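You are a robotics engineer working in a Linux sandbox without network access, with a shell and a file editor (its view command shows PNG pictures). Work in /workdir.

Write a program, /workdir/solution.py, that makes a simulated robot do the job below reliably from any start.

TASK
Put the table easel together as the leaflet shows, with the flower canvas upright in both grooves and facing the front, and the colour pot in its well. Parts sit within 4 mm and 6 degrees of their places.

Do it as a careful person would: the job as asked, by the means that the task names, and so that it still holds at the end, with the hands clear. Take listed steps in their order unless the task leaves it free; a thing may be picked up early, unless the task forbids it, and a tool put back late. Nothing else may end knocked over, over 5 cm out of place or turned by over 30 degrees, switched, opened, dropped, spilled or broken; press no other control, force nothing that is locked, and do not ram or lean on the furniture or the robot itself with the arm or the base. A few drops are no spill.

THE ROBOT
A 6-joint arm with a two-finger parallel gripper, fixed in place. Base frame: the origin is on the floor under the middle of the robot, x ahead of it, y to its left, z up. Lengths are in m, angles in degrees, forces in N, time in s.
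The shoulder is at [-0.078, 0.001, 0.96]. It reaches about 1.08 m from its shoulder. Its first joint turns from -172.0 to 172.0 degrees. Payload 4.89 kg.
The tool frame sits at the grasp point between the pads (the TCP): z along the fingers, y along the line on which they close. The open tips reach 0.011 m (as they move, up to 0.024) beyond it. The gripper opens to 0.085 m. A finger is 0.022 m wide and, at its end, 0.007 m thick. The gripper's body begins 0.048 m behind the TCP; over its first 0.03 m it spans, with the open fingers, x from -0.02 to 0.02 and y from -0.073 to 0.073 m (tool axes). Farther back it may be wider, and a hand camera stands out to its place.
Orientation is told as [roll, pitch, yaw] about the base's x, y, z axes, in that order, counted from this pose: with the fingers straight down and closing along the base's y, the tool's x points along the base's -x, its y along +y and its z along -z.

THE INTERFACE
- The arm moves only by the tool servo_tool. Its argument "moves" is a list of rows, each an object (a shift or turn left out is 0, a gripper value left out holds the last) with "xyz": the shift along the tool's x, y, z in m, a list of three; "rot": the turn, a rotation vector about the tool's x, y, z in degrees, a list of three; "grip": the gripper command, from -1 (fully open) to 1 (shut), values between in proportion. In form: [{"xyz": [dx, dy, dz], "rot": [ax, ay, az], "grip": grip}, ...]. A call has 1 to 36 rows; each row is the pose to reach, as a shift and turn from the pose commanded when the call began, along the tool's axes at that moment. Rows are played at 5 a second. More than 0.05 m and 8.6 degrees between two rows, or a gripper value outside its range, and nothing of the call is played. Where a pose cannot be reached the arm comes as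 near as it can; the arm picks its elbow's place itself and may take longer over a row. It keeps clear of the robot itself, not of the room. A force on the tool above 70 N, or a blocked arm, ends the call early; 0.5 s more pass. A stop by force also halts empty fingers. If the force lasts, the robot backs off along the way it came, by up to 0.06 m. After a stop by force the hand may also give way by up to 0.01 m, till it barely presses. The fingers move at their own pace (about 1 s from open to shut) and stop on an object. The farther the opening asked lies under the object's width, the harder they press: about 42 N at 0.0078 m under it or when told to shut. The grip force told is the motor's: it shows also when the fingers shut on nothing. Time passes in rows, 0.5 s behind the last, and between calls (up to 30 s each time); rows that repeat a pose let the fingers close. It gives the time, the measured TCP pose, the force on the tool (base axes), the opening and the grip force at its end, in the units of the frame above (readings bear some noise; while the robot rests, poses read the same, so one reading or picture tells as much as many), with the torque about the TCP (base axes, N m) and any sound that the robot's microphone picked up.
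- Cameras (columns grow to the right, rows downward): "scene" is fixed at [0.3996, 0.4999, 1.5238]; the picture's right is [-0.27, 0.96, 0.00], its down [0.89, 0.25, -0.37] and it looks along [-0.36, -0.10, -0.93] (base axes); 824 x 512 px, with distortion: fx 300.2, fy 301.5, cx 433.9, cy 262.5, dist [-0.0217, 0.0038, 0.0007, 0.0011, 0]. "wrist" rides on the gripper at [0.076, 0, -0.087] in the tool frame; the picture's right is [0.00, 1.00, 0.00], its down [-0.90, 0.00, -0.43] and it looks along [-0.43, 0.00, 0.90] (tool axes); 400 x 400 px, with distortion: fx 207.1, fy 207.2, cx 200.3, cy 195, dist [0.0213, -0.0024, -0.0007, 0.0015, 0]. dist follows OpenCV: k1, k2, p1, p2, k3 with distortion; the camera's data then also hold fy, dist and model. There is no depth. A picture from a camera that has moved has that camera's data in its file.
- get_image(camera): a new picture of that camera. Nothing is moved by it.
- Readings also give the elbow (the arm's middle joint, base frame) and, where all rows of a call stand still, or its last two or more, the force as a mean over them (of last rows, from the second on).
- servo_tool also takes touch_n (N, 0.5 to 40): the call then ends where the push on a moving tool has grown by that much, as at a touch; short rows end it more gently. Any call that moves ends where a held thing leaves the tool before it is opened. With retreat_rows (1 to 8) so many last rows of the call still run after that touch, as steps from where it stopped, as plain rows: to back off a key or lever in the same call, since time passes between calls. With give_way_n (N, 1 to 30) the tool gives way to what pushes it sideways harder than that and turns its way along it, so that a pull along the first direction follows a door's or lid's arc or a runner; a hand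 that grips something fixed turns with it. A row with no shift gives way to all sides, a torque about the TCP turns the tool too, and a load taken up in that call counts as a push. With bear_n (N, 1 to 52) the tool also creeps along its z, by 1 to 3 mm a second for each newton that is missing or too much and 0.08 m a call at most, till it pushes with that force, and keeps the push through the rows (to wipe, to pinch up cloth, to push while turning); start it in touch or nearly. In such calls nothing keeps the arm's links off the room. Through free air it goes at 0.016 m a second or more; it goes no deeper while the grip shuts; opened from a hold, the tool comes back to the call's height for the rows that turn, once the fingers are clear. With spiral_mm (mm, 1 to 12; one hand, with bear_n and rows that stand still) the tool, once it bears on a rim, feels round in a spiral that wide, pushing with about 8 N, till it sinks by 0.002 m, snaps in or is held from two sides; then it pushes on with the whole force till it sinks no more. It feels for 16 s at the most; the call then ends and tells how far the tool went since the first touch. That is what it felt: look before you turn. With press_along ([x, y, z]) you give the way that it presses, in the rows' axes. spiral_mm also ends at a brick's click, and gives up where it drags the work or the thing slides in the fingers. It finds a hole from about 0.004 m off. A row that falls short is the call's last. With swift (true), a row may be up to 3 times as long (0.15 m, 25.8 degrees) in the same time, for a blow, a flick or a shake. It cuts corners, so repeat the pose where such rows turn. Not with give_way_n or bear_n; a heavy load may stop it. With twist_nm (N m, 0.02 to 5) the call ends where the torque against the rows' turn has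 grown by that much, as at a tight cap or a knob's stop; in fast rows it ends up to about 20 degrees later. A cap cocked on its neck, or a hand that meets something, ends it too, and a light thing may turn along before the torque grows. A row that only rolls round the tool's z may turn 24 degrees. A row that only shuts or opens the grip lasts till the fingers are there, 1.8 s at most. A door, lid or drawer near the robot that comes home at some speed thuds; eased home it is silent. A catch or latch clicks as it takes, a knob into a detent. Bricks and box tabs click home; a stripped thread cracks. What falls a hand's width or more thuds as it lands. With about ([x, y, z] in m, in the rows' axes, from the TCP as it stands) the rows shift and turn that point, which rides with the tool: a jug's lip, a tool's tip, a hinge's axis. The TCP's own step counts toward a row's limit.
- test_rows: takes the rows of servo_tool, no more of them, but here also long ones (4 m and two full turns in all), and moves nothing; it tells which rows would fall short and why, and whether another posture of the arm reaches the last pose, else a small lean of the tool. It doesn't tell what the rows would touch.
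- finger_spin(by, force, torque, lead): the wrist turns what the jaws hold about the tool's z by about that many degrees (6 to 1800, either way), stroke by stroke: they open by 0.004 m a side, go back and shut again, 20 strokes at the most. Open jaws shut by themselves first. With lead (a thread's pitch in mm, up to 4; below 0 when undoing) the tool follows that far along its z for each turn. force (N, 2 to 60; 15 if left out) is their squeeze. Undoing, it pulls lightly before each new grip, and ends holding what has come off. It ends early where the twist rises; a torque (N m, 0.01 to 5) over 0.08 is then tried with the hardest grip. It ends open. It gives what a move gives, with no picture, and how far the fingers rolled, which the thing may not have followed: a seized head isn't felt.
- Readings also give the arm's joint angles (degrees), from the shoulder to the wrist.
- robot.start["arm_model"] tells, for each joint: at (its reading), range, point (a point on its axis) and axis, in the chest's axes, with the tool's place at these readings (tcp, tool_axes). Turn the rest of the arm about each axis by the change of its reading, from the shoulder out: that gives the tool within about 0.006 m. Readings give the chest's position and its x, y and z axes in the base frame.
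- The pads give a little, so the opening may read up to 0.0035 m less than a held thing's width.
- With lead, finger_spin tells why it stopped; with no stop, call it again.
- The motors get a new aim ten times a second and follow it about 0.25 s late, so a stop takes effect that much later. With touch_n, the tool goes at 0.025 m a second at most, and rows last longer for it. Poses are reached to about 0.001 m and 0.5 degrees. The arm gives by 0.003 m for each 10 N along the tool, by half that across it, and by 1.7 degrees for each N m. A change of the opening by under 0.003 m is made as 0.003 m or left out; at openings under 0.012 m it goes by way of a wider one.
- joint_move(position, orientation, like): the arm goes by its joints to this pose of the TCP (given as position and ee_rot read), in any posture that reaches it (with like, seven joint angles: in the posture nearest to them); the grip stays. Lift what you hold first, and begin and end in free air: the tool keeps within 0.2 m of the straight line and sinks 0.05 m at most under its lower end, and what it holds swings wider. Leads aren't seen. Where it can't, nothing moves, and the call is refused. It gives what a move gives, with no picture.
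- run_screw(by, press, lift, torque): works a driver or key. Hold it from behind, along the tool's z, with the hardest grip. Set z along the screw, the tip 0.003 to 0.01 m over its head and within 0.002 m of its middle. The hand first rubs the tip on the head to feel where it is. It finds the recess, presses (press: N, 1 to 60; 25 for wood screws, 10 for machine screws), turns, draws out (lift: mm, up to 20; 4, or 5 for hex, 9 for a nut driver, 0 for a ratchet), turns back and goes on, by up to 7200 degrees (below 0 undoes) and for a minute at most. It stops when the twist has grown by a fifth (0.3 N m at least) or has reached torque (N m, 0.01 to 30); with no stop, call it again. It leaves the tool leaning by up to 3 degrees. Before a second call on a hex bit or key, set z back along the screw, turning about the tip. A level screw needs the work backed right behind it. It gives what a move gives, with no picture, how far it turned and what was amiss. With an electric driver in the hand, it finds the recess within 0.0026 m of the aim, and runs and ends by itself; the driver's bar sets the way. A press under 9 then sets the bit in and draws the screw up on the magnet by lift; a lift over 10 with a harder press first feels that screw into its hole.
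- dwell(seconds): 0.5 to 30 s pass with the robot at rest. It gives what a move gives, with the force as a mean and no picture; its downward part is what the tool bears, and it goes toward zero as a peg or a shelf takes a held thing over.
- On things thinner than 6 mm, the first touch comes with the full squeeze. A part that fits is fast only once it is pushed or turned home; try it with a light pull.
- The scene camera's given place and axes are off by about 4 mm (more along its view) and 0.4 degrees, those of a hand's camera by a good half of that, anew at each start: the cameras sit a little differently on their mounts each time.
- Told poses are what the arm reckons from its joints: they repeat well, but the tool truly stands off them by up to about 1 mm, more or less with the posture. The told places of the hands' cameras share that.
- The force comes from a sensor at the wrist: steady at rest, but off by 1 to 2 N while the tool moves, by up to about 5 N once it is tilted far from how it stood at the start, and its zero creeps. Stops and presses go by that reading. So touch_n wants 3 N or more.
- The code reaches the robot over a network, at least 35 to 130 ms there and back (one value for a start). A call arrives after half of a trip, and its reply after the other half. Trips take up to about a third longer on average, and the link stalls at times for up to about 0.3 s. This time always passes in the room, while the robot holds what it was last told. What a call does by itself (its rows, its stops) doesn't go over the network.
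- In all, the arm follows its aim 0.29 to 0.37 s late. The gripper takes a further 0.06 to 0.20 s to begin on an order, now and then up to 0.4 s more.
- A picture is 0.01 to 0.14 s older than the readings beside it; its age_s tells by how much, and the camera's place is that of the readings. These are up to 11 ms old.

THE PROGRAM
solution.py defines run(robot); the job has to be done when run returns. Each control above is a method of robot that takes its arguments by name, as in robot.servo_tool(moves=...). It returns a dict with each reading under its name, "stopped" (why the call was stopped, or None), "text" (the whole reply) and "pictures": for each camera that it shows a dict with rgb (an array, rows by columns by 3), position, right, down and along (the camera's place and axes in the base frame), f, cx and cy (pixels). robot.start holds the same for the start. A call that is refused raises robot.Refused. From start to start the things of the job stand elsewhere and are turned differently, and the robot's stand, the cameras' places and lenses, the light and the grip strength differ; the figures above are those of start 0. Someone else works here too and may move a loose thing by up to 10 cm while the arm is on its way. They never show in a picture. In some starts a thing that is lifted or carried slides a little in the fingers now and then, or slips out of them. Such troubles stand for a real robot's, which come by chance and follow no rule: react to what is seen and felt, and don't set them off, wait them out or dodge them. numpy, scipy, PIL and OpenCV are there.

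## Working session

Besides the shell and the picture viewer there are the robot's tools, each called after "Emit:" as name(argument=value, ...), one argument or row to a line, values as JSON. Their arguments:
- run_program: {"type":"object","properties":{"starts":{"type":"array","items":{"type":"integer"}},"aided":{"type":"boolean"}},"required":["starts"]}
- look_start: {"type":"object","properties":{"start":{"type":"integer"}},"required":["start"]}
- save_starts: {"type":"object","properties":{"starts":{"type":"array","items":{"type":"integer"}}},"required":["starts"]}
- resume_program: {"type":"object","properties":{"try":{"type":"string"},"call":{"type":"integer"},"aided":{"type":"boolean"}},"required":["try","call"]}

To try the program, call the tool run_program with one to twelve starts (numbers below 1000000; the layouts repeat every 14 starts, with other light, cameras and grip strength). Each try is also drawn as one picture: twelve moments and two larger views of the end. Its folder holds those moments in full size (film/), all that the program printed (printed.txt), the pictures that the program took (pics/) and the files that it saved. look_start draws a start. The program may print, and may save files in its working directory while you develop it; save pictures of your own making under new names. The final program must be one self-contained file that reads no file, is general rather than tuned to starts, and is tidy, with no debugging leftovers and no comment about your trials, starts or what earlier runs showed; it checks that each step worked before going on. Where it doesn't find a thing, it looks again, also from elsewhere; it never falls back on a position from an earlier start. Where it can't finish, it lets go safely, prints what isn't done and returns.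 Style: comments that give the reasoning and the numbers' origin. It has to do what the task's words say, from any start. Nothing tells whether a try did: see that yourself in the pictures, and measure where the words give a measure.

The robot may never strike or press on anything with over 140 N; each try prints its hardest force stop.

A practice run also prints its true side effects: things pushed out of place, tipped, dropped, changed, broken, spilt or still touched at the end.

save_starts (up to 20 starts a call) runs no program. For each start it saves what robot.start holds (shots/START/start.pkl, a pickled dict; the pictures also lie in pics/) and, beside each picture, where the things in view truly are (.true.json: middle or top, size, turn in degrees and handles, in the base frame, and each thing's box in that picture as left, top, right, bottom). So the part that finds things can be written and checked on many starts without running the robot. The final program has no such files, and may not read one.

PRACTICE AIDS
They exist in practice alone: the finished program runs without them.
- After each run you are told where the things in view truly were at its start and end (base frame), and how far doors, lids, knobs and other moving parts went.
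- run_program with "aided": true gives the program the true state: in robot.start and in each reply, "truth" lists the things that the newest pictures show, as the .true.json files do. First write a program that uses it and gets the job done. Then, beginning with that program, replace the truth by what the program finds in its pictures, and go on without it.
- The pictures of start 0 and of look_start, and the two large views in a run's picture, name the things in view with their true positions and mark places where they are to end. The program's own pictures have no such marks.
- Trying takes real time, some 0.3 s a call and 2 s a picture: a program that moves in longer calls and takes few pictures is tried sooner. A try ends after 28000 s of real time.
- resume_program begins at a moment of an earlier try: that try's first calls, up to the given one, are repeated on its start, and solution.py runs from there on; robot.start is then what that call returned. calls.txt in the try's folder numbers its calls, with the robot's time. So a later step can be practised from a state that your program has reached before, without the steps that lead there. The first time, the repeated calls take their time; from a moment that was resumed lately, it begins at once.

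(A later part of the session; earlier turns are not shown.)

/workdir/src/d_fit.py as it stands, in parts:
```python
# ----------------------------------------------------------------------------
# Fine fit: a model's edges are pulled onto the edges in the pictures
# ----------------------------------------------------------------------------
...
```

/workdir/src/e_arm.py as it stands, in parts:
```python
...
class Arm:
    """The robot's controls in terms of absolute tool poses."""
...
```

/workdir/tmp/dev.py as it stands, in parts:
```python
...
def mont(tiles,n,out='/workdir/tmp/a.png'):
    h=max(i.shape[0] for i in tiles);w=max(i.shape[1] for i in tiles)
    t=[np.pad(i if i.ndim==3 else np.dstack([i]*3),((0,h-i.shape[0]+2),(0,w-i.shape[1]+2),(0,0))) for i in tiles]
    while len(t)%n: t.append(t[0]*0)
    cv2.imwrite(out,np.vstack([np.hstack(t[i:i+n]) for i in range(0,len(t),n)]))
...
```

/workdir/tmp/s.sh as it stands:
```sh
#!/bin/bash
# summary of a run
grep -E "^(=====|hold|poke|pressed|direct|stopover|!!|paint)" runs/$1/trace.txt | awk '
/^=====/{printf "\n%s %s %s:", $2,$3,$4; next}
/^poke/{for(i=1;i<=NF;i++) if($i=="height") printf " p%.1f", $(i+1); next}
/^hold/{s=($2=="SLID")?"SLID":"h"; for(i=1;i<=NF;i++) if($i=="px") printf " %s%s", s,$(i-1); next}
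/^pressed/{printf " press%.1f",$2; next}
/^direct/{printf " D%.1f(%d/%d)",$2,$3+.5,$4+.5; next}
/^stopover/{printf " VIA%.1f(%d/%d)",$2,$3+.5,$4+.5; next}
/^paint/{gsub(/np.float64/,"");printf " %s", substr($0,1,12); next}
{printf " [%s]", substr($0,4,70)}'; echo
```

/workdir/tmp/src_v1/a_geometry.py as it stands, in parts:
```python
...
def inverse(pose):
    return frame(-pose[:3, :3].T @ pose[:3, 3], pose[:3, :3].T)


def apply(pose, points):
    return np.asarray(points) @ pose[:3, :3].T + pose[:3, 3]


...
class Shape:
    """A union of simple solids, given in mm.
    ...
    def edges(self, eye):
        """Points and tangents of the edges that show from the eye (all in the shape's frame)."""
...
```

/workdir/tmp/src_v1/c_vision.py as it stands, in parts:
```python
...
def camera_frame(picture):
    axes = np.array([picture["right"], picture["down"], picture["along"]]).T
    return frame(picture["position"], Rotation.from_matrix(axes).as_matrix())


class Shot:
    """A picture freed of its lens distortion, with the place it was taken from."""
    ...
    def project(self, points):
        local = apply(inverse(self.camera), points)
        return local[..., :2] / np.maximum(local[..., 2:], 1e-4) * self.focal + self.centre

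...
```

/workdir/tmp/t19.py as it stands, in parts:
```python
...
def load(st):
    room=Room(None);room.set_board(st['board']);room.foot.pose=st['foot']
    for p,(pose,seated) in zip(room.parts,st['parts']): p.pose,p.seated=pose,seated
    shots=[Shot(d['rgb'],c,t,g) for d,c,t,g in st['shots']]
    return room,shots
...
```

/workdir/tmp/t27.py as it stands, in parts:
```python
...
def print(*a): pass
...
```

```bash
cd /workdir && for s in 64 75; do echo "== $s"; awk '/===== mount ledge/{f=1} /===== mount canvas/{f=0} f' runs/017_start$s/trace.txt | grep -v "picture" | cut -c1-230 | head -60; done
```

```text
== 64
===== mount ledge 0
   #74 servo t=146.6 n=24  p=[0.34, 0.3638, 0.9408] r=[0.4, -15.1, 9.5] F=[0.6, 0.2, 0.8] gap=0.0853  
   #76 servo t=150.5 n=15  p=[0.3715, 0.3335, 0.9404] r=[0.2, -15.2, 89.7] F=[0.9, -0.7, 0.4] gap=0.0853  
judge ledge [84.2 81.2] [96.6 95.5] at [374.1 368.2 758.8] tilt 0.1 yaw -158.9 ERR [ 1.1  0.2 -0.2] true tilt 0 yaw -159.0
judge clamp bar [92.1] [96.3] at [852.1 416.6 758.2] tilt 0.6 yaw 27.6 ERR [ 4.1 -0.4 -0.8] true tilt 0 yaw 28.0
judge knob [79.8 77.4] [97.5 95. ] at [469.2 663.6 751.1] tilt 90.0 yaw 4.3 ERR [ 1.2 -0.4 -0.9] true tilt 90 yaw -178.0
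judge colour pot [86.5 84. ] [70.6 76.8] at [527.9 403.9 768.2] tilt 0.0 yaw 0.0 ERR [ 0.9 -0.1 -0.8] true tilt 0 yaw 36.0
direct 1.7753977026207794 0.146412933624688 0.2029694026806433
   #78 servo t=152.5 n=1 grip p=[0.3715, 0.3335, 0.9404] r=[0.2, -15.2, 89.7] F=[0.7, -0.7, 0.4] gap=0.0662  
   #79 servo t=158.3 n=25  p=[0.3685, 0.3836, 0.8329] r=[-0.3, 0.2, -68.7] F=[0.3, -0.5, 0.3] gap=0.0662  
judge ledge [82.] [99.1] at [373.9 367.8 758.6] tilt 0.5 yaw -159.0 ERR [ 0.9 -0.2 -0.4] true tilt 0 yaw -159.0
judge ledge [82.  83.3 81.2] [96.5 95.5 99.1] at [374.  368.1 758.9] tilt 0.2 yaw -159.0 ERR [ 1.   0.1 -0.1] true tilt 0 yaw -159.0
   #81 servo t=159.6 n=2  p=[0.3685, 0.3835, 0.8328] r=[-0.2, 0.2, -68.7] F=[0.2, -0.7, 0.6] gap=0.0662  
   #82 servo t=163.1 n=14 {'touch_n': 5} p=[0.3679, 0.3839, 0.777] r=[-0.3, 0.2, -68.7] F=[-0.3, -0.2, 1.1] gap=0.0662  
judge ledge [80.4] [94.1] at [374.  367.6 758. ] tilt 0.3 yaw -158.9 ERR [ 1.  -0.4 -1. ] true tilt 0 yaw -159.0
   #84 servo t=164.7 n=1 grip p=[0.3683, 0.3837, 0.7773] r=[-0.3, 0.2, -68.9] F=[0.5, -0.3, 0.6] gap=0.04  
truth at [374.2 368.2 758.8] tilt 0.4 yaw -159.0 ERR [ 0.2  0.2 -0.2] true tilt 0 yaw -159.0
judge ledge [83.5] [95.2] at [-17.   -0.1  18.7] tilt 179.8 yaw -89.9 ERR [-391.  -368.1 -740.3] true tilt 0 yaw -159.0
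   #86 servo t=166.9 n=7 {'touch_n': 10} p=[0.368, 0.3836, 0.8027] r=[-0.3, 0.3, -68.9] F=[0.6, -0.8, -0.8] gap=0.04  
truth at [373.9 367.8 783.9] tilt 0.3 yaw -159.1 ERR [-0.1 -0.2 -0.1] true tilt 0 yaw -159.0
hold  0.00 px still 0.96 [-0.1  0.  -0.  -0.   0.2  0.1]
   #88 servo t=168.7 n=30  p=[0.3682, 0.3832, 0.9037] r=[-0.2, 0.2, -68.9] F=[0.2, -0.5, -0.1] gap=0.0 stopped in row 4: the held thing left the tool; the commanded pose is  
!! Looking again: stopped in row 4: the held thing left the tool; the commanded pose is now the measured one.
   #89 servo t=174.4 n=24  p=[0.4836, 0.4625, 0.9884] r=[0.1, -45.2, 54.8] F=[2.7, -0.8, 2.0] gap=0.0  
   #90 servo t=176.4 n=1 grip p=[0.4836, 0.4624, 0.9883] r=[0.1, -45.2, 54.7] F=[2.9, -0.9, 1.4] gap=0.0853  
   #92 servo t=180.9 n=18  p=[0.6033, 0.4594, 0.9886] r=[0.2, -45.1, 124.5] F=[3.0, -2.0, -0.1] gap=0.0853  
judge foot [80.4 81.4] [57.4 56.8] at [545.2 539.4 766.4] tilt 0.2 yaw -0.1 ERR [ 0.2  0.4 -0.6] true tilt 0 yaw 0.0
judge post [92.6 92.6] [90.  99.2] at [617.4 546.8 839.6] tilt 0.1 yaw -0.1 ERR [ 0.4 -0.2 -0.4] true tilt 0 yaw -15.0
misfit post 0.09 [0.2 0.3 0.1]
judge post [96.6 89.4] [95.1 75.6] at [473.2 546.6 840. ] tilt 0.2 yaw -0.1 ERR [ 0.2 -0.4 -0. ] true tilt 0 yaw -15.0
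misfit post 0.11 [-0.  -0.1  0.4]
===== mount ledge 0
   #94 servo t=184.3 n=12  p=[0.2736, 0.4886, 1.0702] r=[-0.2, 0.1, 89.9] F=[0.0, -0.5, 0.2] gap=0.0853  
   #96 servo t=186.6 n=8  p=[0.5441, 0.4887, 1.0703] r=[-0.1, 0.1, 90.0] F=[0.0, -0.1, 0.6] gap=0.0853  
   #98 servo t=188.8 n=7  p=[0.7836, 0.4054, 1.0534] r=[0.2, -14.9, 89.7] F=[1.2, -0.7, 0.1] gap=0.0853  
judge canvas [95.8 88.7] [ 95.8 100. ] at [785.9 551.7 793.2] tilt 0.1 yaw -90.1 ERR [ 0.9 -0.3 -0.8] true tilt 0 yaw -90.0
judge clamp bar [82.4] [97.2] at [848.7 416.7 756.8] tilt 2.4 yaw 27.8 ERR [ 0.7 -0.3 -2.2] true tilt 0 yaw 28.0
judge knob [88.8 86.6] [99.4 99.8] at [182.5 560.9 752.5] tilt 0.0 yaw 0.0 ERR [ 0.5 -0.1 -1.5] true tilt 0 yaw 11.0
judge knob [75.5 75.2 73.9] [98.2 97.4 98.1] at [468.3 663.4 751.2] tilt 90.0 yaw -33.2 ERR [ 0.3 -0.6 -0.8] true tilt 90 yaw -178.0
judge colour pot [84.7 96.2 86.2] [95.1 99.9 73.3] at [527.6 403.8 768.2] tilt 0.0 yaw 0.0 ERR [ 0.6 -0.2 -0.8] true tilt 0 yaw 36.0
judge ledge [84.3 95.2] [94.3 95.8] at [368.1 385.3 757.8] tilt 0.2 yaw -158.4 ERR [ 0.1 -0.7 -1.2] true tilt 0 yaw -158.0
judge ledge [43.9] [21.5] at [-12.3 347.5 749.2] tilt 0.0 yaw -55.8 ERR [-380.3  -38.5   -9.8] true tilt 0 yaw -158.0
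   #100 servo t=194.1 n=15  p=[0.3336, 0.3805, 0.94] r=[0.1, -15.0, 11.2] F=[0.7, 0.1, 0.9] gap=0.0853  
   #102 servo t=197.9 n=15  p=[0.367, 0.3507, 0.9398] r=[0.1, -15.2, 91.3] F=[0.9, -0.3, 0.7] gap=0.0853  
judge ledge [79.1 83.9] [96.5 94.2] at [368.3 385.3 758.6] tilt 0.2 yaw -158.4 ERR [ 0.3 -0.7 -0.4] true tilt 0 yaw -158.0
judge clamp bar [91.] [98.6] at [851.5 416.  757.5] tilt 0.7 yaw 27.6 ERR [ 3.5 -1.  -1.5] true tilt 0 yaw 28.0
judge knob [76.8 83.5] [97.7 94.1] at [468.5 663.3 751.1] tilt 90.0 yaw -6.6 ERR [ 0.5 -0.7 -0.9] true tilt 90 yaw -178.0
judge colour pot [87.2 85.4] [79.7 78.4] at [527.7 403.7 768.1] tilt 0.0 yaw 0.0 ERR [ 0.7 -0.3 -0.9] true tilt 0 yaw 36.0
direct 1.7902452575546532 0.1596323940172989 0.20326929583881584
   #104 servo t=199.7 n=1 grip p=[0.3669, 0.3507, 0.9398] r=[0.1, -15.2, 91.2] F=[1.0, -0.4, 0.2] gap=0.0662  
   #105 servo t=205.4 n=25  p=[0.3623, 0.4006, 0.8325] r=[-0.4, 0.1, -68.4] F=[-0.1, -0.7, 0.1] gap=0.0662  
judge ledge [83.8] [97.8] at [368.1 384.9 758.4] tilt 0.4 yaw -158.4 ERR [ 0.1 -1.1 -0.6] true tilt 0 yaw -158.0
judge ledge [79.9 85.3 83.9] [96.5 94.2 98. ] at [368.2 385.2 758.8] tilt 0.2 yaw -158.4 ERR [ 0.2 -0.8 -0.2] true tilt 0 yaw -158.0
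   #107 servo t=206.8 n=2  p=[0.3623, 0.4006, 0.8325] r=[-0.4, 0.1, -68.4] F=[0.1, -0.7, 0.2] gap=0.0662  
   #108 servo t=210.2 n=14 {'touch_n': 5} p=[0.3625, 0.4002, 0.7773] r=[-0.4, 0.1, -68.4] F=[0.2, -0.3, 0.2] gap=0.0662  
judge ledge [79.4] [96.] at [368.3 384.6 758.2] tilt 0.1 yaw -158.4 ERR [ 0.3 -1.4 -0.8] true tilt 0 yaw -158.0
   #110 servo t=212.6 n=1 grip p=[0.3624, 0.4002, 0.7774] r=[-0.2, 0.3, -68.4] F=[0.3, -0.1, 0.2] gap=0.04  
truth at [368.2 385.3 758.7] tilt 0.5 yaw -158.4 ERR [ 0.2  0.3 -0.3] true tilt 0 yaw -158.0
judge ledge [84.5] [93.] at [-16.6  -0.1  18.8] tilt 179.8 yaw -89.9 ERR [-384.6 -385.1 -740.2] true tilt 0 yaw -158.0
   #112 servo t=214.8 n=7 {'touch_n': 10} p=[0.3623, 0.4003, 0.8023] r=[-0.2, 0.4, -68.4] F=[-0.4, 0.1, -0.7] gap=0.04  
== 75
===== mount ledge 0
   #74 servo t=146.7 n=23  p=[0.1831, 0.3807, 0.9408] r=[-0.1, -15.2, 12.9] F=[0.7, 0.7, -0.7] gap=0.085  
   #76 servo t=152.1 n=22  p=[0.2437, 0.366, 0.9405] r=[0.3, -15.1, 138.0] F=[2.2, 0.1, -1.0] gap=0.085  
judge ledge [81.8 83.4] [93.6 92.1] at [216.7 389.9 758.5] tilt 0.1 yaw -153.2 ERR [ 0.7 -0.1 -0.5] true tilt 0 yaw -153.0
judge clamp bar [93.4] [97.8] at [749.6 392.4 758.4] tilt 0.0 yaw 135.1 ERR [ 3.6 -0.6 -0.6] true tilt 0 yaw -45.0
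judge knob [88.2] [99.3] at [ 68.3 626.2 752.5] tilt 0.0 yaw 0.1 ERR [ 0.3 -0.8 -1.5] true tilt 0 yaw 132.0
judge knob [91.5 92.9] [ 99.6 100. ] at [295.4 498.5 761.6] tilt 0.0 yaw 0.1 ERR [ 0.4 -0.5 -1.4] true tilt 0 yaw 2.0
judge colour pot [88.7] [78.4] at [447.4 396.6 767.9] tilt 0.0 yaw 0.1 ERR [ 2.4 -0.4 -1.1] true tilt 0 yaw 0.0
direct 1.7932076205451055 0.11997868744353897 0.25075484331783604
   #78 servo t=154.2 n=1 grip p=[0.2437, 0.3659, 0.9406] r=[-0.3, -15.0, 138.1] F=[2.1, -0.2, -1.0] gap=0.0659  
   #79 servo t=156.2 n=6  p=[0.2091, 0.4042, 0.8318] r=[0.0, -0.2, 116.8] F=[1.5, 0.0, 0.4] gap=0.0659  
judge ledge [81.3] [91.7] at [216.7 390.1 758.2] tilt 0.4 yaw -153.3 ERR [ 0.7  0.1 -0.8] true tilt 0 yaw -153.0
judge ledge [82.2 82.2 80.8] [93.6 92.1 91.7] at [216.7 390.  758.4] tilt 0.1 yaw -153.2 ERR [ 0.7  0.  -0.6] true tilt 0 yaw -153.0
   #81 servo t=157.6 n=2  p=[0.2099, 0.4049, 0.8319] r=[0.0, -0.3, 116.8] F=[1.1, -0.6, 0.2] gap=0.0659  
   #82 servo t=161.1 n=14 {'touch_n': 5} p=[0.2094, 0.4046, 0.7777] r=[-0.1, 0.3, 116.8] F=[0.8, 0.2, -0.3] gap=0.0659  
judge ledge [78.7] [94.5] at [216.4 390.3 758.6] tilt 0.3 yaw -153.3 ERR [ 0.4  0.3 -0.4] true tilt 0 yaw -153.0
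   #84 servo t=163.4 n=1 grip p=[0.2093, 0.4045, 0.7777] r=[-0.2, 0.2, 116.8] F=[0.9, 0.3, 2.8] gap=0.04  
truth at [216.8 389.9 758.5] tilt 0.5 yaw -153.1 ERR [-0.2 -1.1 -0.5] true tilt 0 yaw -153.0
judge ledge [82.7] [93.2] at [15.9 -0.  19.2] tilt 179.8 yaw 90.3 ERR [-201.1 -391.  -739.8] true tilt 0 yaw -153.0
   #86 servo t=165.6 n=7 {'touch_n': 10} p=[0.2098, 0.4047, 0.8022] r=[-0.1, 0.2, 116.8] F=[0.2, -0.8, -1.6] gap=0.04  
truth at [217.1 390.4 783.1] tilt 0.3 yaw -153.4 ERR [ 0.1 -0.6 -0.9] true tilt 0 yaw -153.0
hold  0.00 px still 0.96 [0. 0. 0. 0. 0. 0.]
   #88 servo t=167.6 n=36  p=[0.2097, 0.4046, 0.9166] r=[0.1, 0.2, 116.8] F=[0.9, 0.1, -0.9] gap=0.0108 stopped in row 5: the held thing left the tool; the commanded pose is  
!! Looking again: stopped in row 5: the held thing left the tool; the commanded pose is now the measured one.
   #89 servo t=171.7 n=16  p=[0.3858, 0.4596, 0.9878] r=[0.2, -45.0, 55.0] F=[2.2, 3.5, 0.8] gap=0.0  
   #90 servo t=173.6 n=1 grip p=[0.3857, 0.4596, 0.9878] r=[0.1, -45.0, 55.0] F=[2.4, 3.7, 1.0] gap=0.085  
   #92 servo t=178.0 n=18  p=[0.5061, 0.4607, 0.9878] r=[-0.1, -45.1, 125.0] F=[4.7, 0.6, 0.8] gap=0.085  
judge foot [75.7 79.9] [58.3 61.4] at [445.5 538.4 766.4] tilt 0.3 yaw 0.2 ERR [ 0.5 -0.6 -0.6] true tilt 0 yaw 0.0
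judge post [91.7 95.4] [90.1 99.2] at [517.8 546.4 839.7] tilt 0.2 yaw 0.2 ERR [ 0.8 -0.6 -0.3] true tilt 0 yaw -13.0
misfit post 0.19 [0.4 0.6 0.2]
judge post [93.7 94.6] [97.1 80.8] at [373.6 546.2 839.4] tilt 0.4 yaw 0.2 ERR [ 0.6 -0.8 -0.6] true tilt 0 yaw 0.0
misfit post 0.21 [ 0.1  0.8 -0. ]
===== mount ledge 0
   #94 servo t=181.5 n=12  p=[0.1759, 0.4871, 1.0699] r=[-0.1, -0.1, 90.1] F=[1.5, 0.0, -0.1] gap=0.085  
   #96 servo t=183.9 n=8  p=[0.4463, 0.4877, 1.07] r=[0.0, -0.1, 90.1] F=[0.5, -0.3, -0.7] gap=0.085  
   #98 servo t=186.1 n=7  p=[0.6866, 0.4883, 1.0695] r=[0.0, -0.1, 90.1] F=[0.6, -0.2, -0.1] gap=0.085  
judge canvas [91. 94.] [ 95. 100.] at [686.  551.9 792.9] tilt 0.0 yaw -90.1 ERR [ 1.  -0.1 -1.1] true tilt 0 yaw -90.0
judge clamp bar [92.6] [91.2] at [746.9 392.4 758.3] tilt 0.1 yaw 134.7 ERR [ 0.9 -0.6 -0.7] true tilt 0 yaw -45.0
judge knob [89.1 87.9] [99.  99.5] at [ 68.5 625.8 752.6] tilt 0.0 yaw 0.1 ERR [ 0.5 -1.2 -1.4] true tilt 0 yaw 132.0
judge knob [90.  88.2] [97.5 99.5] at [295.8 498.3 761.6] tilt 0.0 yaw 0.1 ERR [ 0.8 -0.7 -1.4] true tilt 0 yaw 2.0
judge colour pot [81.7 95.6 80.2] [90.1 95.  84. ] at [445.8 396.3 768.2] tilt 0.0 yaw 0.1 ERR [ 0.8 -0.7 -0.8] true tilt 0 yaw 0.0
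judge ledge [83.4 88.5] [88.8 92.6] at [209.7 408.8 758.8] tilt 0.1 yaw -153.6 ERR [ 0.7 -1.2 -0.2] true tilt 0 yaw -154.0
judge ledge [42.4] [17.1] at [-116.8  356.4  749.2] tilt 0.0 yaw -50.9 ERR [-325.8  -53.6   -9.8] true tilt 0 yaw -154.0
   #100 servo t=191.0 n=13  p=[0.179, 0.3899, 0.9412] r=[-0.2, -14.9, 29.9] F=[1.2, 1.5, -0.3] gap=0.085  
   #102 servo t=195.3 n=17  p=[0.2304, 0.3798, 0.9412] r=[0.1, -15.0, 124.9] F=[2.6, 0.4, 0.3] gap=0.085  
judge ledge [80.8 86. ] [92.9 93.8] at [209.4 409.5 758.4] tilt 0.0 yaw -153.5 ERR [ 0.4 -0.5 -0.6] true tilt 0 yaw -154.0
judge knob [84.1] [99.1] at [ 68.4 626.6 752.5] tilt 0.0 yaw 0.1 ERR [ 0.4 -0.4 -1.5] true tilt 0 yaw 132.0
judge knob [90.1 93.9] [99.6 99.9] at [295.6 498.7 761.6] tilt 0.0 yaw 0.1 ERR [ 0.6 -0.3 -1.4] true tilt 0 yaw 2.0
direct 1.7704396925596928 0.023170589364814656 0.25064572326890716
   #104 servo t=197.1 n=1 grip p=[0.2304, 0.3798, 0.9412] r=[0.1, -15.0, 124.8] F=[2.4, 0.5, 0.3] gap=0.0659  
   #105 servo t=198.8 n=5  p=[0.2017, 0.4237, 0.8315] r=[0.0, 0.1, 116.5] F=[1.4, 0.8, -0.1] gap=0.0659  
judge ledge [83.4] [91.5] at [209.4 409.6 758.4] tilt 0.5 yaw -153.5 ERR [ 0.4 -0.4 -0.6] true tilt 0 yaw -154.0
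judge ledge [82.1 84.  83. ] [93.  93.8 91.4] at [209.3 409.6 758.4] tilt 0.1 yaw -153.5 ERR [ 0.3 -0.4 -0.6] true tilt 0 yaw -154.0
   #107 servo t=200.2 n=2  p=[0.2019, 0.4238, 0.8319] r=[0.0, 0.0, 116.5] F=[1.4, 0.9, 0.0] gap=0.0659  
   #108 servo t=203.7 n=14 {'touch_n': 5} p=[0.2017, 0.424, 0.7773] r=[0.0, 0.0, 116.5] F=[1.9, -0.1, -0.3] gap=0.0659  
judge ledge [84.9] [90.7] at [209.1 409.6 758.8] tilt 0.3 yaw -153.5 ERR [ 0.1 -0.4 -0.2] true tilt 0 yaw -154.0
   #110 servo t=205.9 n=1 grip p=[0.2017, 0.424, 0.7773] r=[0.0, 0.0, 116.5] F=[1.9, -0.2, -0.2] gap=0.04  
truth at [209.  409.4 758.4] tilt 0.2 yaw -153.4 ERR [ 0.  -0.6 -0.6] true tilt 0 yaw -154.0
judge ledge [82.4] [90.8] at [16.1 -0.1 18.6] tilt 179.9 yaw 90.1 ERR [-192.9 -410.1 -740.4] true tilt 0 yaw -154.0
   #112 servo t=207.8 n=7 {'touch_n': 10} p=[0.2019, 0.4244, 0.7987] r=[-0.1, 0.0, 116.5] F=[0.8, 0.0, -0.2] gap=0.0076 stopped in row 7: the held thing left the tool; the commanded pose is  
```

```bash
cd /workdir && for s in 70 71 73 80 83; do echo "== $s"; tmp/s.sh 017_start$s | tr '\n' ' ' | sed 's/mount //g' | cut -c1-900; echo; done; for s in 64 74 75; do echo "== $s"; grep -E -B1 -A2 "^hold SLID|^=====" runs/017_start$s/trace.txt | grep -E "^(hold|truth|=====)" | cut -c1-200; done; ls runs
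```

```text
== 70
 post 1: D0.0(0/0) h0.02 h0.02 p-0.1 post -1: D0.0(0/0) h0.01 h0.04 p-0.1 ledge 0: D1.3(0/0) h0.00 h0.00 p0.2 canvas 0: paint [(0.16 VIA4.2(30/30) h0.01 h0.01 paint [(0.12 D0.3(0/0) h0.01 h0.07 p0.5 clamp bar: D0.2(0/0) h0.00 h0.01 p0.1 knob 1: D0.8(0/0) h0.01 h0.01 p10.1 p7.8 press9.0 press1.0 knob -1: D2.1(0/0) h0.01 h0.00 p10.1 p8.1 press9.3 press1.2 colour pot: D1.9(0/0) h0.07 h0.01 p0.5 [The easel is together.] 

== 71
 post 1: D0.0(0/0) h0.00 h0.01 p-0.0 post -1: D0.1(0/0) h0.02 h0.01 p-0.1 ledge 0: D1.6(0/0) h0.00 h0.01 p0.2 canvas 0: paint [(0.22 D0.7(0/0) h0.00 h0.04 p0.2 clamp bar: D0.1(0/0) h0.02 SLID0.12 p0.6 knob 1: D2.7(15/15) h0.01 h0.00 p10.0 p6.3 press7.1 press0.7 knob -1: D0.9(0/0) h0.00 h0.01 p10.4 p8.4 press8.8 press0.6 colour pot: D2.5(0/0) h0.02 SLID0.35 p0.9 [The easel is together.] 

== 73
 post 1: D0.0(0/0) h0.01 h0.01 p-0.1 post -1: D0.0(0/0) h0.01 h0.01 p0.1 ledge 0: D1.7(0/0) h0.00 h0.00 p-0.1 canvas 0: paint [(0.22 D2.1(15/15) SLID0.29 h0.02 p-0.3 clamp bar: D1.6(0/0) h0.00 h0.01 p0.1 knob 1: D0.9(0/0) h0.00 h0.01 p10.2 p6.3 press7.4 press0.9 correct clamp bar: knob -1: D0.8(0/0) h0.00 h0.00 p10.5 p8.0 press9.3 press0.8 colour pot: D1.7(0/0) h0.05 h0.01 p0.5 [The easel is together.] 

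== 80
 post 1: D0.0(0/0) h0.01 h0.02 p0.2 post -1: D0.0(0/0) h0.00 h0.01 p-0.0 ledge 0: D1.3(0/0) h0.00 h0.00 p0.4 canvas 0: paint [(0.22 VIA3.9(30/30) h0.00 h0.07 paint [0.0,  paint [(0.20 D1.1(0/0) h0.01 h0.01 p-0.1 clamp bar: D1.6(0/0) h0.00 h0.01 p0.4 knob 1: D0.9(0/0) h0.00 h0.00 p10.5 p7.8 press8.2 press0.6 knob -1: D0.8(0/0) h0.00 h0.01 p10.4 p8.4 press9.0 press0.7 colour pot: D1.9(0/0) h0.00 h0.01 p0.1 [The easel is together.] 

== 83
 post 1: D0.0(0/0) h0.01 h0.01 p-0.1 post -1: D0.0(0/0) h0.02 h0.01 p-0.1 ledge 0: D2.1(0/0) h0.00 h0.01 p0.3 canvas 0: paint [(0.18 D0.9(0/0) h0.00 h0.01 p-0.2 clamp bar: D0.4(0/0) h0.00 h0.00 p0.6 knob 1: D0.8(0/0) h0.00 h0.00 p8.8 p6.2 press6.3 press0.6 knob -1: D2.5(15/15) h0.01 h0.01 p10.9 p8.8 press9.1 press0.5 colour pot: D1.6(0/0) h0.08 h0.01 p0.0 [The easel is together.] 

== 64
===== mount post 1
===== mount post -1
===== mount ledge 0
===== mount ledge 0
truth at [546.3 522.7 947.6] tilt 2.2 yaw 0.1 ERR [0.3 0.7 4.6] true tilt 11 yaw -1.0
hold SLID 0.26 px still 0.47 [-2.1  0.2  2.4  0.8 11.3  1.7]
===== mount canvas 0
===== mount clamp bar 0
truth at [546.1 546.6 941. ] tilt 2.7 yaw -0.1 ERR [ 0.1 -0.4  2. ] true tilt 3 yaw 0.0
hold SLID 0.26 px still 0.59 [-0.1 -0.1  2.5 -0.6 -0.4  0.2]
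===== mount knob 1
===== mount knob 1
===== mount knob -1
===== mount colour pot 0
== 74
===== mount post 1
===== mount post -1
truth at [473.5 597.8 878.3] tilt 0.5 yaw 44.9 ERR [0.5 0.8 1.3] true tilt 0 yaw -12.0
hold SLID 0.21 px still 0.70 [-0.6 -0.1  1.7 -0.3 -0.6  0.1]
===== mount ledge 0
===== mount ledge 0
truth at [545.2 572.5 947. ] tilt 2.3 yaw 0.1 ERR [0.2 0.5 2. ] true tilt 7 yaw 0.0
hold SLID 0.45 px still 0.38 [-1.5  0.3  1.4 -0.6  6.6  0.2]
===== mount canvas 0
===== mount canvas 0
===== mount clamp bar 0
===== mount knob 1
===== mount knob -1
===== mount colour pot 0
===== mount colour pot 0
truth at [546.2 556.1 824.9] tilt 0.3 yaw 89.9 ERR [0.2 0.1 1.9] true tilt 0 yaw 64.0
hold SLID 0.27 px still 0.48 [-0.5 -0.   3.   0.1  0.   0. ]
== 75
===== mount post 1
===== mount post -1
===== mount ledge 0
===== mount ledge 0
===== mount ledge 0
===== mount canvas 0
===== mount clamp bar 0
truth at [446.3 546.4 941.1] tilt 2.7 yaw -0.0 ERR [ 0.3 -0.6  3.1] true tilt 2 yaw 0.0
hold SLID 0.29 px still 0.59 [ 0.1 -0.2  2.4  0.9 -1.9  0. ]
===== mount knob 1
===== mount knob -1
===== mount colour pot 0
===== mount colour pot 0
002_start1
003_start6
004_start9
005_start2
006_start7
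007_start7
010_start0
011_start15
011_start16
011_start17
011_start18
011_start20
011_start21
011_start22
011_start23
011_start24
011_start25
011_start26
011_start47
012_start1
013_start1
014_start1
015_start0
015_start13
015_start2
015_start6
016_start62
016_start64
016_start65
016_start72
017_start64
017_start70
017_start71
017_start73
017_start74
017_start75
017_start80
017_start83
```

```bash
cd /workdir && awk '/===== mount canvas/{f++} f==1' runs/017_start74/trace.txt | grep -v "picture" | cut -c1-200 | sed -n 1,75p | grep -vE "judge (knob|colour|clamp)" | head -64; awk '/===== mount canvas/{exit} {print}' runs/017_start74/trace.txt | tail -8 | cut -c1-200
```

```text
===== mount canvas 0
   #127 servo t=245.2 n=26  p=[0.7612, 0.6015, 0.9553] r=[-0.2, -15.1, -0.3] F=[-0.3, -1.1, -1.2] gap=0.0853  
   #129 servo t=249.1 n=15  p=[0.7819, 0.5794, 0.9556] r=[0.0, -14.9, 79.8] F=[-0.1, 0.7, -0.8] gap=0.0853  
judge canvas [85.4 95.3] [ 95. 100.] at [785.2 602.5 793.4] tilt 0.1 yaw -90.1 ERR [ 0.2  0.5 -0.6] true tilt 0 yaw -90.0
paint [np.float64(0.21515633280339164), 0.0]
direct 2.532178834567745 14.942244857629333 14.911129800822525
   #131 servo t=250.9 n=1 grip p=[0.7819, 0.5795, 0.9554] r=[0.0, -14.9, 79.7] F=[0.1, 0.6, -1.1] gap=0.0383  
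   #132 servo t=256.4 n=24  p=[0.7847, 0.5677, 0.8859] r=[0.2, 15.1, -89.9] F=[0.5, 0.2, -0.7] gap=0.0383  
judge canvas [96.3] [100.] at [785.1 602.  793.3] tilt 0.2 yaw -90.0 ERR [ 0.1 -0.  -0.7] true tilt 0 yaw -90.0
judge canvas [89.  95.1 95.2] [ 95. 100. 100.] at [785.  601.9 793.6] tilt 0.1 yaw -90.1 ERR [ 0.  -0.1 -0.4] true tilt 0 yaw -90.0
   #134 servo t=257.6 n=2  p=[0.7853, 0.5661, 0.886] r=[0.2, 15.1, -89.8] F=[0.7, 0.4, -0.7] gap=0.0383  
   #135 servo t=261.1 n=14 {'touch_n': 5} p=[0.785, 0.581, 0.8329] r=[0.2, 15.1, -89.8] F=[0.3, 0.1, -0.3] gap=0.0383  
judge canvas [94.9] [100.] at [785.  601.7 793.3] tilt 0.1 yaw -90.0 ERR [ 0.  -0.3 -0.7] true tilt 0 yaw -90.0
   #137 servo t=262.6 n=1 grip p=[0.7849, 0.581, 0.8331] r=[0.2, 15.1, -90.3] F=[0.0, 0.5, -0.4] gap=0.0119  
truth at [785.1 602.1 793.7] tilt 0.3 yaw -90.3 ERR [ 0.1  0.1 -0.3] true tilt 0 yaw -90.0
judge canvas [92.5] [97.8] at [ 9.8 -0.  43.6] tilt 165.0 yaw 179.9 ERR [-775.2 -602.  -750.4] true tilt 0 yaw -90.0
   #139 servo t=264.8 n=7 {'touch_n': 10} p=[0.7849, 0.581, 0.8584] r=[0.2, 15.1, -90.3] F=[1.0, 0.4, -1.5] gap=0.0119  
truth at [785.1 601.9 818.9] tilt 0.3 yaw -90.3 ERR [ 0.1 -0.1 -0.1] true tilt 0 yaw -90.0
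hold  0.00 px still 0.95 [ 0.   0.   0.2 -0.1 -0.  -0. ]
   #141 servo t=271.8 n=30  p=[0.5655, 0.596, 0.9077] r=[0.2, 15.0, -0.3] F=[-0.3, 0.8, -0.3] gap=0.0119  
   #142 servo t=273.4 n=5 {'touch_n': 3.5} p=[0.5658, 0.5962, 0.8982] r=[0.3, 15.0, -0.3] F=[-0.1, 0.6, 0.4] gap=0.0119  
truth at [545.1 596.5 858.6] tilt 0.3 yaw -0.2 ERR [-0.9 -0.5  3.6] true tilt 3 yaw 0.0
hold  0.10 px still 0.89 [-0.5  0.   1.6 -0.2 -2.3  0.1]
   #144 servo t=277.1 n=31 {'touch_n': 3.5} p=[0.5655, 0.5959, 0.8904] r=[0.2, 15.2, -0.3] F=[-0.2, 1.2, 0.9] gap=0.0119 stopped in row 15: the force on the tool changed by as much as was ask 
poke [0. 0. 0.] height 7.622561020875773 [-0.2  1.2  0.9]
   #145 servo t=278.2 n=2  p=[0.5659, 0.5962, 0.8955] r=[0.2, 15.0, -0.3] F=[-0.2, 0.5, -0.6] gap=0.0119  
truth at [545.2 596.5 855.9] tilt 0.3 yaw -0.2 ERR [-0.8  0.5  3.9] true tilt 3 yaw 0.0
hold  0.08 px still 0.91 [-0.4  0.   1.2 -0.2 -2.5  0.1]
   #147 servo t=281.4 n=29 {'touch_n': 3.5} p=[0.5655, 0.597, 0.8902] r=[0.2, 15.2, -0.3] F=[0.0, 1.2, 1.3] gap=0.0119 stopped in row 13: the force on the tool changed by as much as was ask 
poke [0. 1. 0.] height 7.422561020875795 [0.  1.2 1.3]
   #148 servo t=282.4 n=2  p=[0.5656, 0.5969, 0.8953] r=[0.2, 15.0, -0.3] F=[-0.7, 1.1, 0.2] gap=0.0119  
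truth at [544.9 597.1 855.7] tilt 0.2 yaw -0.2 ERR [-0.1  0.1  3.7] true tilt 3 yaw 0.0
hold  0.08 px still 0.92 [-0.6  0.1  1.3 -0.2 -2.5  0.1]
   #150 servo t=285.8 n=30 {'touch_n': 3.5} p=[0.566, 0.5954, 0.8901] r=[0.2, 15.2, -0.3] F=[-0.6, 1.1, 1.1] gap=0.0119 stopped in row 14: the force on the tool changed by as much as was ask 
poke [-0. -1. -0.] height 7.322561020875806 [-0.6  1.1  1.1]
   #151 servo t=286.9 n=2  p=[0.5659, 0.5955, 0.8952] r=[0.2, 15.0, -0.3] F=[-0.1, 0.6, -0.3] gap=0.0119  
truth at [545.2 595.8 855.6] tilt 0.3 yaw -0.2 ERR [-0.8 -0.2  3.6] true tilt 3 yaw 0.0
hold  0.09 px still 0.91 [-0.5  0.   1.4 -0.2 -2.5  0.1]
   #153 servo t=290.3 n=30 {'touch_n': 3.5} p=[0.5656, 0.5981, 0.89] r=[0.2, 15.2, -0.3] F=[0.3, 0.8, 1.2] gap=0.0119 stopped in row 14: the force on the tool changed by as much as was ask 
poke [0. 2. 0.] height 7.222561020875817 [0.3 0.8 1.2]
   #154 servo t=291.4 n=2  p=[0.5656, 0.598, 0.8951] r=[0.3, 15.0, -0.3] F=[0.1, 0.3, 0.1] gap=0.0119  
truth at [544.9 598.3 855.5] tilt 0.3 yaw -0.2 ERR [-1.1  0.3  3.5] true tilt 3 yaw 0.0
hold  0.09 px still 0.92 [-0.5  0.   1.4 -0.2 -2.5  0.1]
   #156 servo t=295.1 n=31 {'touch_n': 3.5} p=[0.5653, 0.5947, 0.89] r=[0.2, 15.2, -0.3] F=[-0.7, 1.0, 0.7] gap=0.0119 stopped in row 16: the force on the tool changed by as much as was ask 
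poke [-0. -2. -0.] height 7.222561020875817 [-0.7  1.   0.7]
   #157 servo t=296.2 n=2  p=[0.5657, 0.5946, 0.8951] r=[0.0, 14.9, -0.3] F=[0.0, 0.8, -0.1] gap=0.0119  
truth at [545.  594.7 855.5] tilt 0.1 yaw -0.2 ERR [-1.  -0.3  3.5] true tilt 3 yaw 0.0
hold  0.07 px still 0.93 [-0.4  0.1  1.  -0.1 -1.5  0. ]
   #159 servo t=300.2 n=33 {'touch_n': 3.5} p=[0.5653, 0.5987, 0.8902] r=[0.1, 15.0, -0.2] F=[0.3, 0.7, 1.0] gap=0.0119 stopped in row 17: the force on the tool changed by as much as was ask 
poke [0. 3. 0.] height 7.349453090660596 [0.3 0.7 1. ]
   #160 servo t=301.3 n=2  p=[0.5656, 0.5989, 0.8952] r=[0.1, 15.0, -0.2] F=[0.0, 0.8, -0.7] gap=0.0119  
truth at [544.9 599.  855.6] tilt 0.2 yaw -0.1 ERR [-0.1  0.   3.6] true tilt 3 yaw 0.0
hold  0.08 px still 0.92 [-0.5  0.   1.6 -0.2 -2.3  0.1]
   #162 servo t=305.4 n=34 {'touch_n': 3.5} p=[0.566, 0.5941, 0.8897] r=[0.3, 15.1, -0.1] F=[0.1, 2.6, 0.9] gap=0.0119 stopped in row 18: the force on the tool changed by as much as was ask 
poke [-0. -3. -0.] height 6.886687742741482 [0.1 2.6 0.9]
   #163 servo t=306.5 n=2  p=[0.565, 0.593, 0.8952] r=[0.0, 15.0, -0.2] F=[-0.1, 1.3, -0.2] gap=0.0119  
!! Looking again: the canvas would not go into its seat.
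   #164 servo t=313.6 n=32 {'touch_n': 10} p=[0.5653, 0.5933, 1.0196] r=[0.1, 15.0, -0.2] F=[-0.1, 1.1, 0.0] gap=0.0119  
   #165 servo t=331.4 n=26 {'touch_n': 6} p=[0.7844, 0.5809, 0.8585] r=[0.2, 15.1, -90.4] F=[1.0, 0.3, -1.0] gap=0.0119  
   #166 servo t=333.1 n=15 {'touch_n': 3.5} p=[0.7853, 0.5808, 0.8535] r=[0.3, 15.2, -90.4] F=[0.5, 0.1, -0.2] gap=0.0119 stopped in row 6: the force on the tool changed by as much as was aske 
   #167 servo t=334.5 n=1 grip p=[0.7853, 0.5808, 0.8534] r=[0.3, 15.2, -90.4] F=[0.5, 0.2, -0.5] gap=0.038  
   #168 servo t=337.4 n=11 {'touch_n': 15} p=[0.7838, 0.5664, 0.9061] r=[0.3, 15.2, -90.4] F=[0.4, 0.2, -0.7] gap=0.038  
   #169 servo t=343.2 n=25  p=[0.4853, 0.5099, 0.9884] r=[0.0, -45.2, 54.9] F=[0.9, -0.4, -2.9] gap=0.038  
   #170 servo t=344.6 n=1 grip p=[0.4854, 0.5098, 0.9884] r=[0.1, -45.1, 54.8] F=[0.8, -0.3, -2.8] gap=0.0853  
   #126 picture 49
judge foot [72.4 80.3] [61.9 61. ] at [545.2 589.5 766.2] tilt 0.2 yaw -0.0 ERR [ 0.2  0.5 -0.8] true tilt 0 yaw 0.0
judge post [88.  90.8] [84.3 96.8] at [617.2 596.7 839.8] tilt 0.1 yaw -0.0 ERR [ 0.2 -0.3 -0.2] true tilt 0 yaw -1.0
misfit post 0.12 [0.1 0.1 0.5]
judge post [91.  89.4] [95.3 75.2] at [473.  597.1 839.5] tilt 0.1 yaw -0.0 ERR [ 0.   0.1 -0.5] true tilt 0 yaw -12.0
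misfit post 0.11 [-0.1  0.3  0.3]
judge ledge [90.2 87.5] [99.9 99.9] at [545.8 572.4 794.7] tilt 0.3 yaw -0.2 ERR [-0.2  0.4 -0.3] true tilt 0 yaw 0.0
misfit ledge 0.25 [ 0.7 -0.5  0.6]
```

```bash
cd /workdir && cat tmp/dev.py | head -70; ls runs/017_start64 runs/017_start64/film; cat tmp/t9.py
```

```text
import glob,pickle,json,time,sys,os
for f in sorted(glob.glob('/workdir/src/[a-y]_*.py')): exec(compile(open(f).read(),f,'exec'))
np.set_printoptions(precision=3,suppress=True,linewidth=200)
def ori(e): return Rotation.from_euler('xyz',e,degrees=True).as_matrix()@np.diag([-1.,1,-1])
class Replay:
    """Feeds a logged try back to the program."""
    class Refused(Exception): pass
    def __init__(s,run):
        s.log=pickle.load(open(f'/workdir/runs/{run}/log.pkl','rb'));s.start=s.log[0][2];s.k=0
    def __getattr__(s,name):
        def call(**kw):
            s.k+=1
            if s.k>=len(s.log): raise StopIteration('log ended')
            n,k,r=s.log[s.k]
            if n!=name: raise StopIteration(f'diverged at {s.k}: {name} vs {n}')
            return r
        return call
def shots_of(run):
    R=Replay(run);arm=Arm(R);out=[]
    while R.k+1<len(R.log):
        n,k,r=R.log[R.k+1]
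        if n=='get_image':
            s=arm.shoot() if k['camera']=='wrist' else arm.scene();s.truth=r.get('truth');s.call=R.k;out.append(s)
        else: R.k+=1;arm._read(r)
    return arm,out
def draw(shot,items,z=2,crop=None):
    im=cv2.resize(shot.rgb[...,::-1].astype(np.uint8),None,fx=z,fy=z,interpolation=cv2.INTER_CUBIC);uvs=[]
    for shape,pose,*c in items:
        P=apply(pose,shape.edges(apply(inverse(pose),shot.eye))[0]);uv=shot.project(P[shot.sees(P)]);uvs.append(uv)
        for u in (uv+.5)*z-.5: cv2.circle(im,tuple(u.round().astype(int).tolist()),0 if z<3 else 1,c[0] if c else (255,255,0),-1)
    if crop:
        m=((np.vstack(uvs).min(0)+np.vstack(uvs).max(0))/2*z).astype(int) if sum(map(len,uvs)) else np.array([200*z]*2);im=np.pad(im,((crop,crop),(crop,crop),(0,0)))[m[1]+crop//2:m[1]+crop//2+crop,m[0]+crop//2:m[0]+crop//2+crop]
    return im
def mont(tiles,n,out='/workdir/tmp/a.png'):
    h=max(i.shape[0] for i in tiles);w=max(i.shape[1] for i in tiles)
    t=[np.pad(i if i.ndim==3 else np.dstack([i]*3),((0,h-i.shape[0]+2),(0,w-i.shape[1]+2),(0,0))) for i in tiles]
    while len(t)%n: t.append(t[0]*0)
    cv2.imwrite(out,np.vstack([np.hstack(t[i:i+n]) for i in range(0,len(t),n)]))
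RUNS=['010_start0']+['011_start%d'%n for n in (15,16,17,18,47,20,21,22,23,24,25,26)]
SH={'post':POST,'knob':KNOB,'ledge':LEDGE,'canvas':CANVAS,'bar':BAR,'pot':POT}
def true_pose(t):
    sh=SH[t['name'].split()[-1]];P=frame(t['centre'])@turn(Z,t['yaw'])
    if t['tilt']>60: P=P@turn(X,90)
    elif t['tilt']>5: P=P@turn(Y,-t['tilt'])
    return sh,P@frame(-sh.middle)
def data():
    D={}
    if os.path.exists('/workdir/tmp/mounts.pkl'): M=pickle.load(open('/workdir/tmp/mounts.pkl','rb'))
    else: M={}
    for run in RUNS:
        arm,S=shots_of(run);T={}
        for s in S:
            for t in s.truth:
                if 'yaw' in t: T[(t['name'],tuple(t['centre']))]=t
        b=[t for t in T.values() if 'board' in t['name']][0];B=frame([*b['centre'][:2],.749])
        if run not in M: M[run]=calibrate(S[3:9],arm.mount,FOOT,B@FOOT_ON_BOARD,[])[0]
        for s in S: s.camera=s.tool@M[run]
        D[run]=(S,[t for t in T.values() if t['name'].split()[-1] in SH],B)
    pickle.dump(M,open('/workdir/tmp/mounts.pkl','wb'))
    return D
def note(*a): pass
def err(*a): pass
def room_from(run):
    """Room with true poses from the first sighting of each thing in a dev run (calibrated shots too)."""
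    arm,S=shots_of(run)
    import re
    m=[l for l in open(f'/workdir/runs/{run}/trace.txt') if l.startswith('calibrated')][0]
    arm.mount=arm.told_mount@twist(np.array(re.search(r'\[(.*?)\]',m).group(1).split(),float)/1000)
    for s in S:
        if s.tool is not None: s.camera=s.tool@arm.mount
runs/017_start64:
calls.txt
film
film.png
log.pkl
pics
printed.txt
solution.py
trace.txt

runs/017_start64/film:
00_0s.png
01_24s.png
02_53s.png
03_91s.png
04_117s.png
05_158s.png
06_198s.png
07_255s.png
08_321s.png
09_425s.png
10_528s.png
11_645s.png
exec(open('tmp/dev.py').read())
np.set_printoptions(precision=1)
D=data()
for run,(S,T,B) in D.items():
    room=Room(Arm(Replay(run)));room.board=B;foot=B@FOOT_ON_BOARD;room.set_board(B);room.foot.pose=foot
    TT=list(T);pl=Planner(room)
    for p in room.parts:
        t=[t for t in TT if t['name'].split()[-1]==p.name.split()[-1]][0];TT.remove(t);p.pose=true_pose(t)[1]
        if t['tilt']>60:
            sg=1 if (p.pose[:3,2]@(t['centre']-B[:3,3]))>0 else -1
            p.pose=frame(t['centre'])@turn(Z,heading(frame(axes=np.c_[sg*p.pose[:3,2],Y,Z]))+180)@frame(axes=KNOB.resting(X)[:3,:3])@frame(-KNOB.middle)
        elif t['tilt']>5: p.pose=fit(p.shape,frame(t['centre'])@turn(Z,t['yaw'])@frame(-p.shape.middle),S[:3]+S[9:],spread((3,3,3),(6,6,3)))[0]
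    line=run[4:]
    def d(tr): return 'c%.1f l%d/%d o%d'%(tr.cost,lean(tr.take.tool),lean(tr.put.tool),(tr.take.opening-tr.take.grasp.width)*1000)+(' skew%d'%tr.take.grasp.skew if tr.take.grasp.skew else '')
    for p in room.parts:
        t0=time.time();tr=pl.direct(p,p.pose)
        line+=' | '+p.name[-4:]+' '
        if not tr:
            so=pl.stopover(p)
            if so: p.pose=so.put.tool@inverse(so.put.grasp.tool);line+='VIA%s %s '%(np.round(apply(inverse(B)@p.pose,p.shape.middle)[:2]*1000),d(so));tr=pl.direct(p,p.pose)
        line+=(d(tr) if tr else 'NONE')+(' %.0fs'%(time.time()-t0) if time.time()-t0>1.5 else '')
        p.pose=room.place(p);p.seated=True
    print(line)
```

```bash
cd /workdir && cat > tmp/t30.py <<'E'
exec(open('tmp/dev.py').read())
c=[]
for f in glob.glob('shots/*/start.pkl'):
    st=pickle.load(open(f,'rb'))
    class R: start=st
    arm=Arm(R);p=st['pictures']['scene'];s=Shot(p,camera_frame(p))
    c.append((np.linalg.norm(s.eye-arm.tool[:3,3]),f,s,arm))
c.sort(key=lambda x:x[0]);T=[]
for d,f,s,arm in c[:3]:
    print(d,f,s.focal)
    z=8;u=s.project(apply(arm.tool,[0.03,0,-0.09])).astype(int)
    im=cv2.resize(s.rgb[...,::-1].astype(np.uint8),None,fx=z,fy=z,interpolation=cv2.INTER_CUBIC);im2=im.copy()
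    sh=Shape([(62,100,-15,15,-118,-80),(38,70,-5,5,-125,-100)],spacing=2)
    for q in (s.project(apply(arm.tool,sh.edges(apply(inverse(arm.tool),s.eye))[0]))+.5)*z: cv2.circle(im2,tuple(q.astype(int).tolist()),1,(0,255,255),-1)
    for i in (im,im2): T.append(i[max(0,(u[1]-35)*z):(u[1]+35)*z,max(0,(u[0]-35)*z):(u[0]+35)*z])
mont([T[0],T[2],T[4],T[1],T[3],T[5]],3)
E
python3 tmp/t30.py
```

```text
0.3930820397830457 shots/23/start.pkl [367.3 368.9]
0.4078015939154726 shots/2/start.pkl [369.3 370.9]
0.41311167981551916 shots/3/start.pkl [303.7 305.1]
```

View /workdir/tmp/a.png

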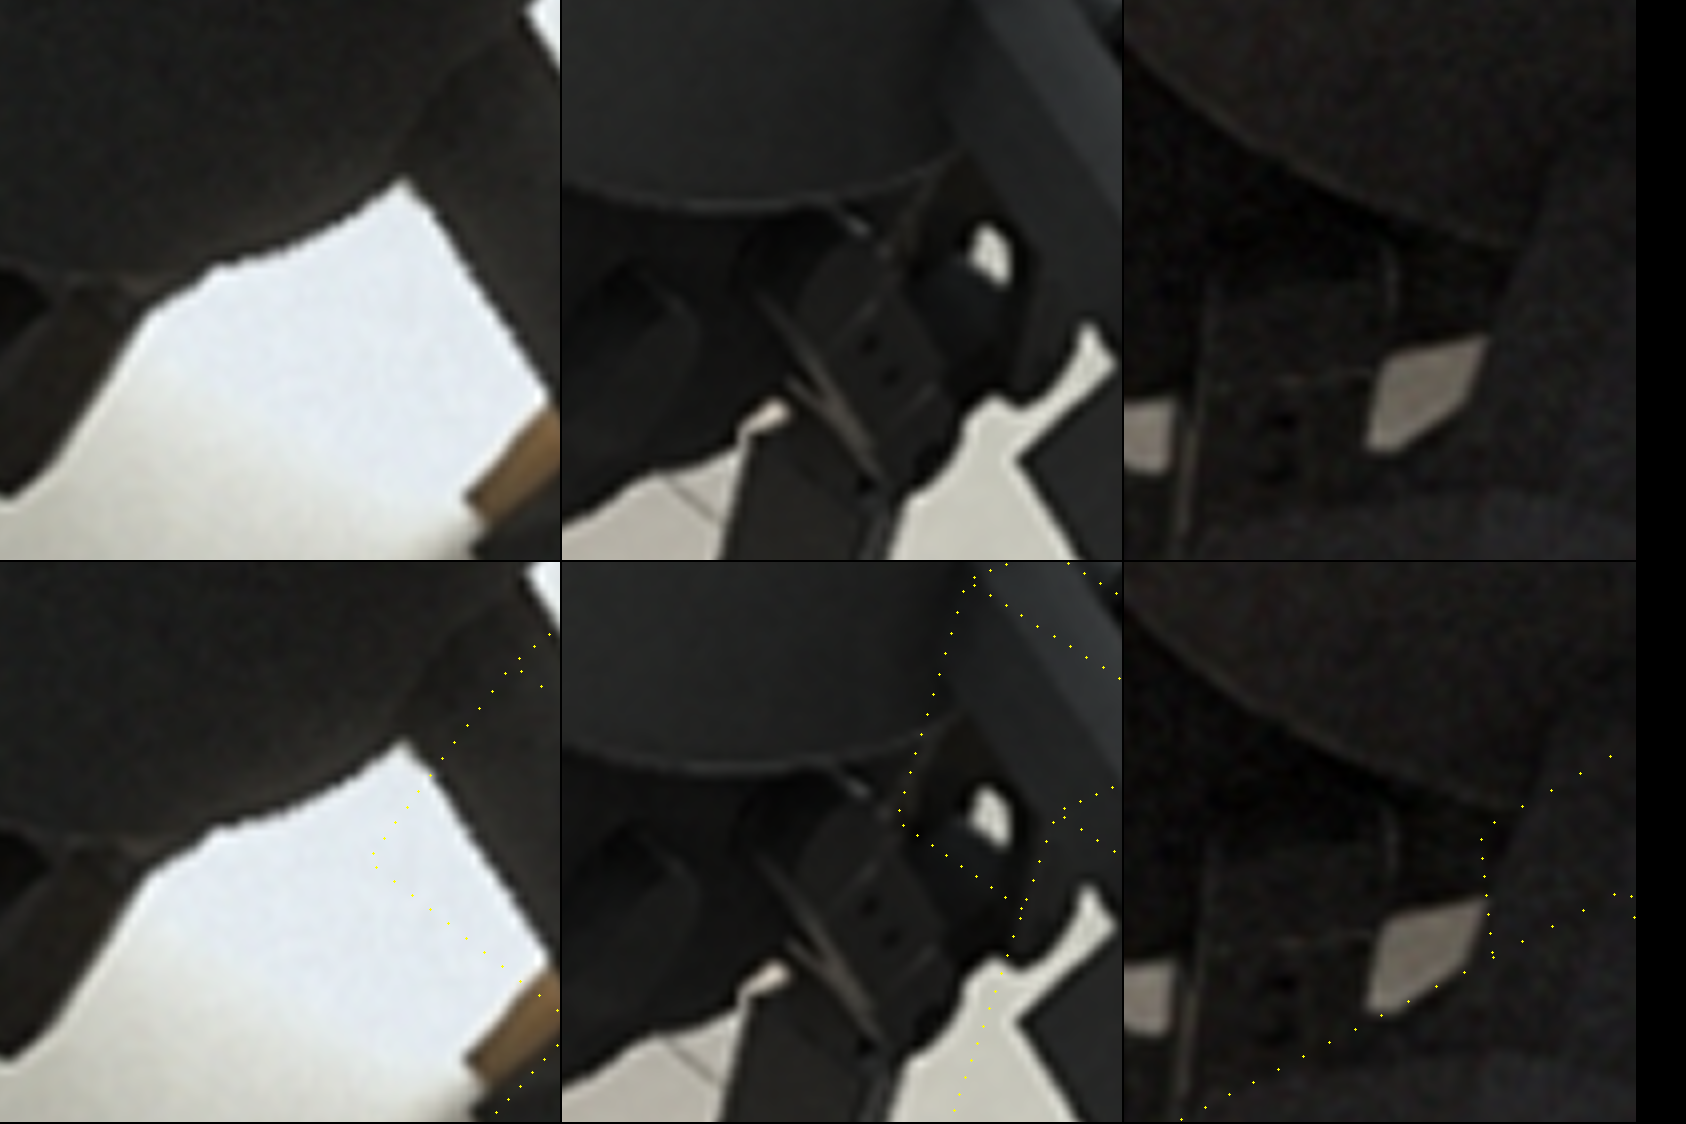

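```bash
cd /workdir && sed -i 's/z=8;/z=3;/; s/-35)/-90)/g; s/+35)/+90)/g; s/cv2.resize(s.rgb\[...,::-1\].astype/cv2.resize((255*(s.rgb[...,::-1]\/255)**.5).astype/; s/(0,255,255)/(0,0,255)/; s/\[0.03,0,-0.09\]/[0.06,0,-0.09]/' tmp/t30.py && python3 tmp/t30.py
```

```text
0.3930820397830457 shots/23/start.pkl [367.3 368.9]
0.4078015939154726 shots/2/start.pkl [369.3 370.9]
0.41311167981551916 shots/3/start.pkl [303.7 305.1]
```

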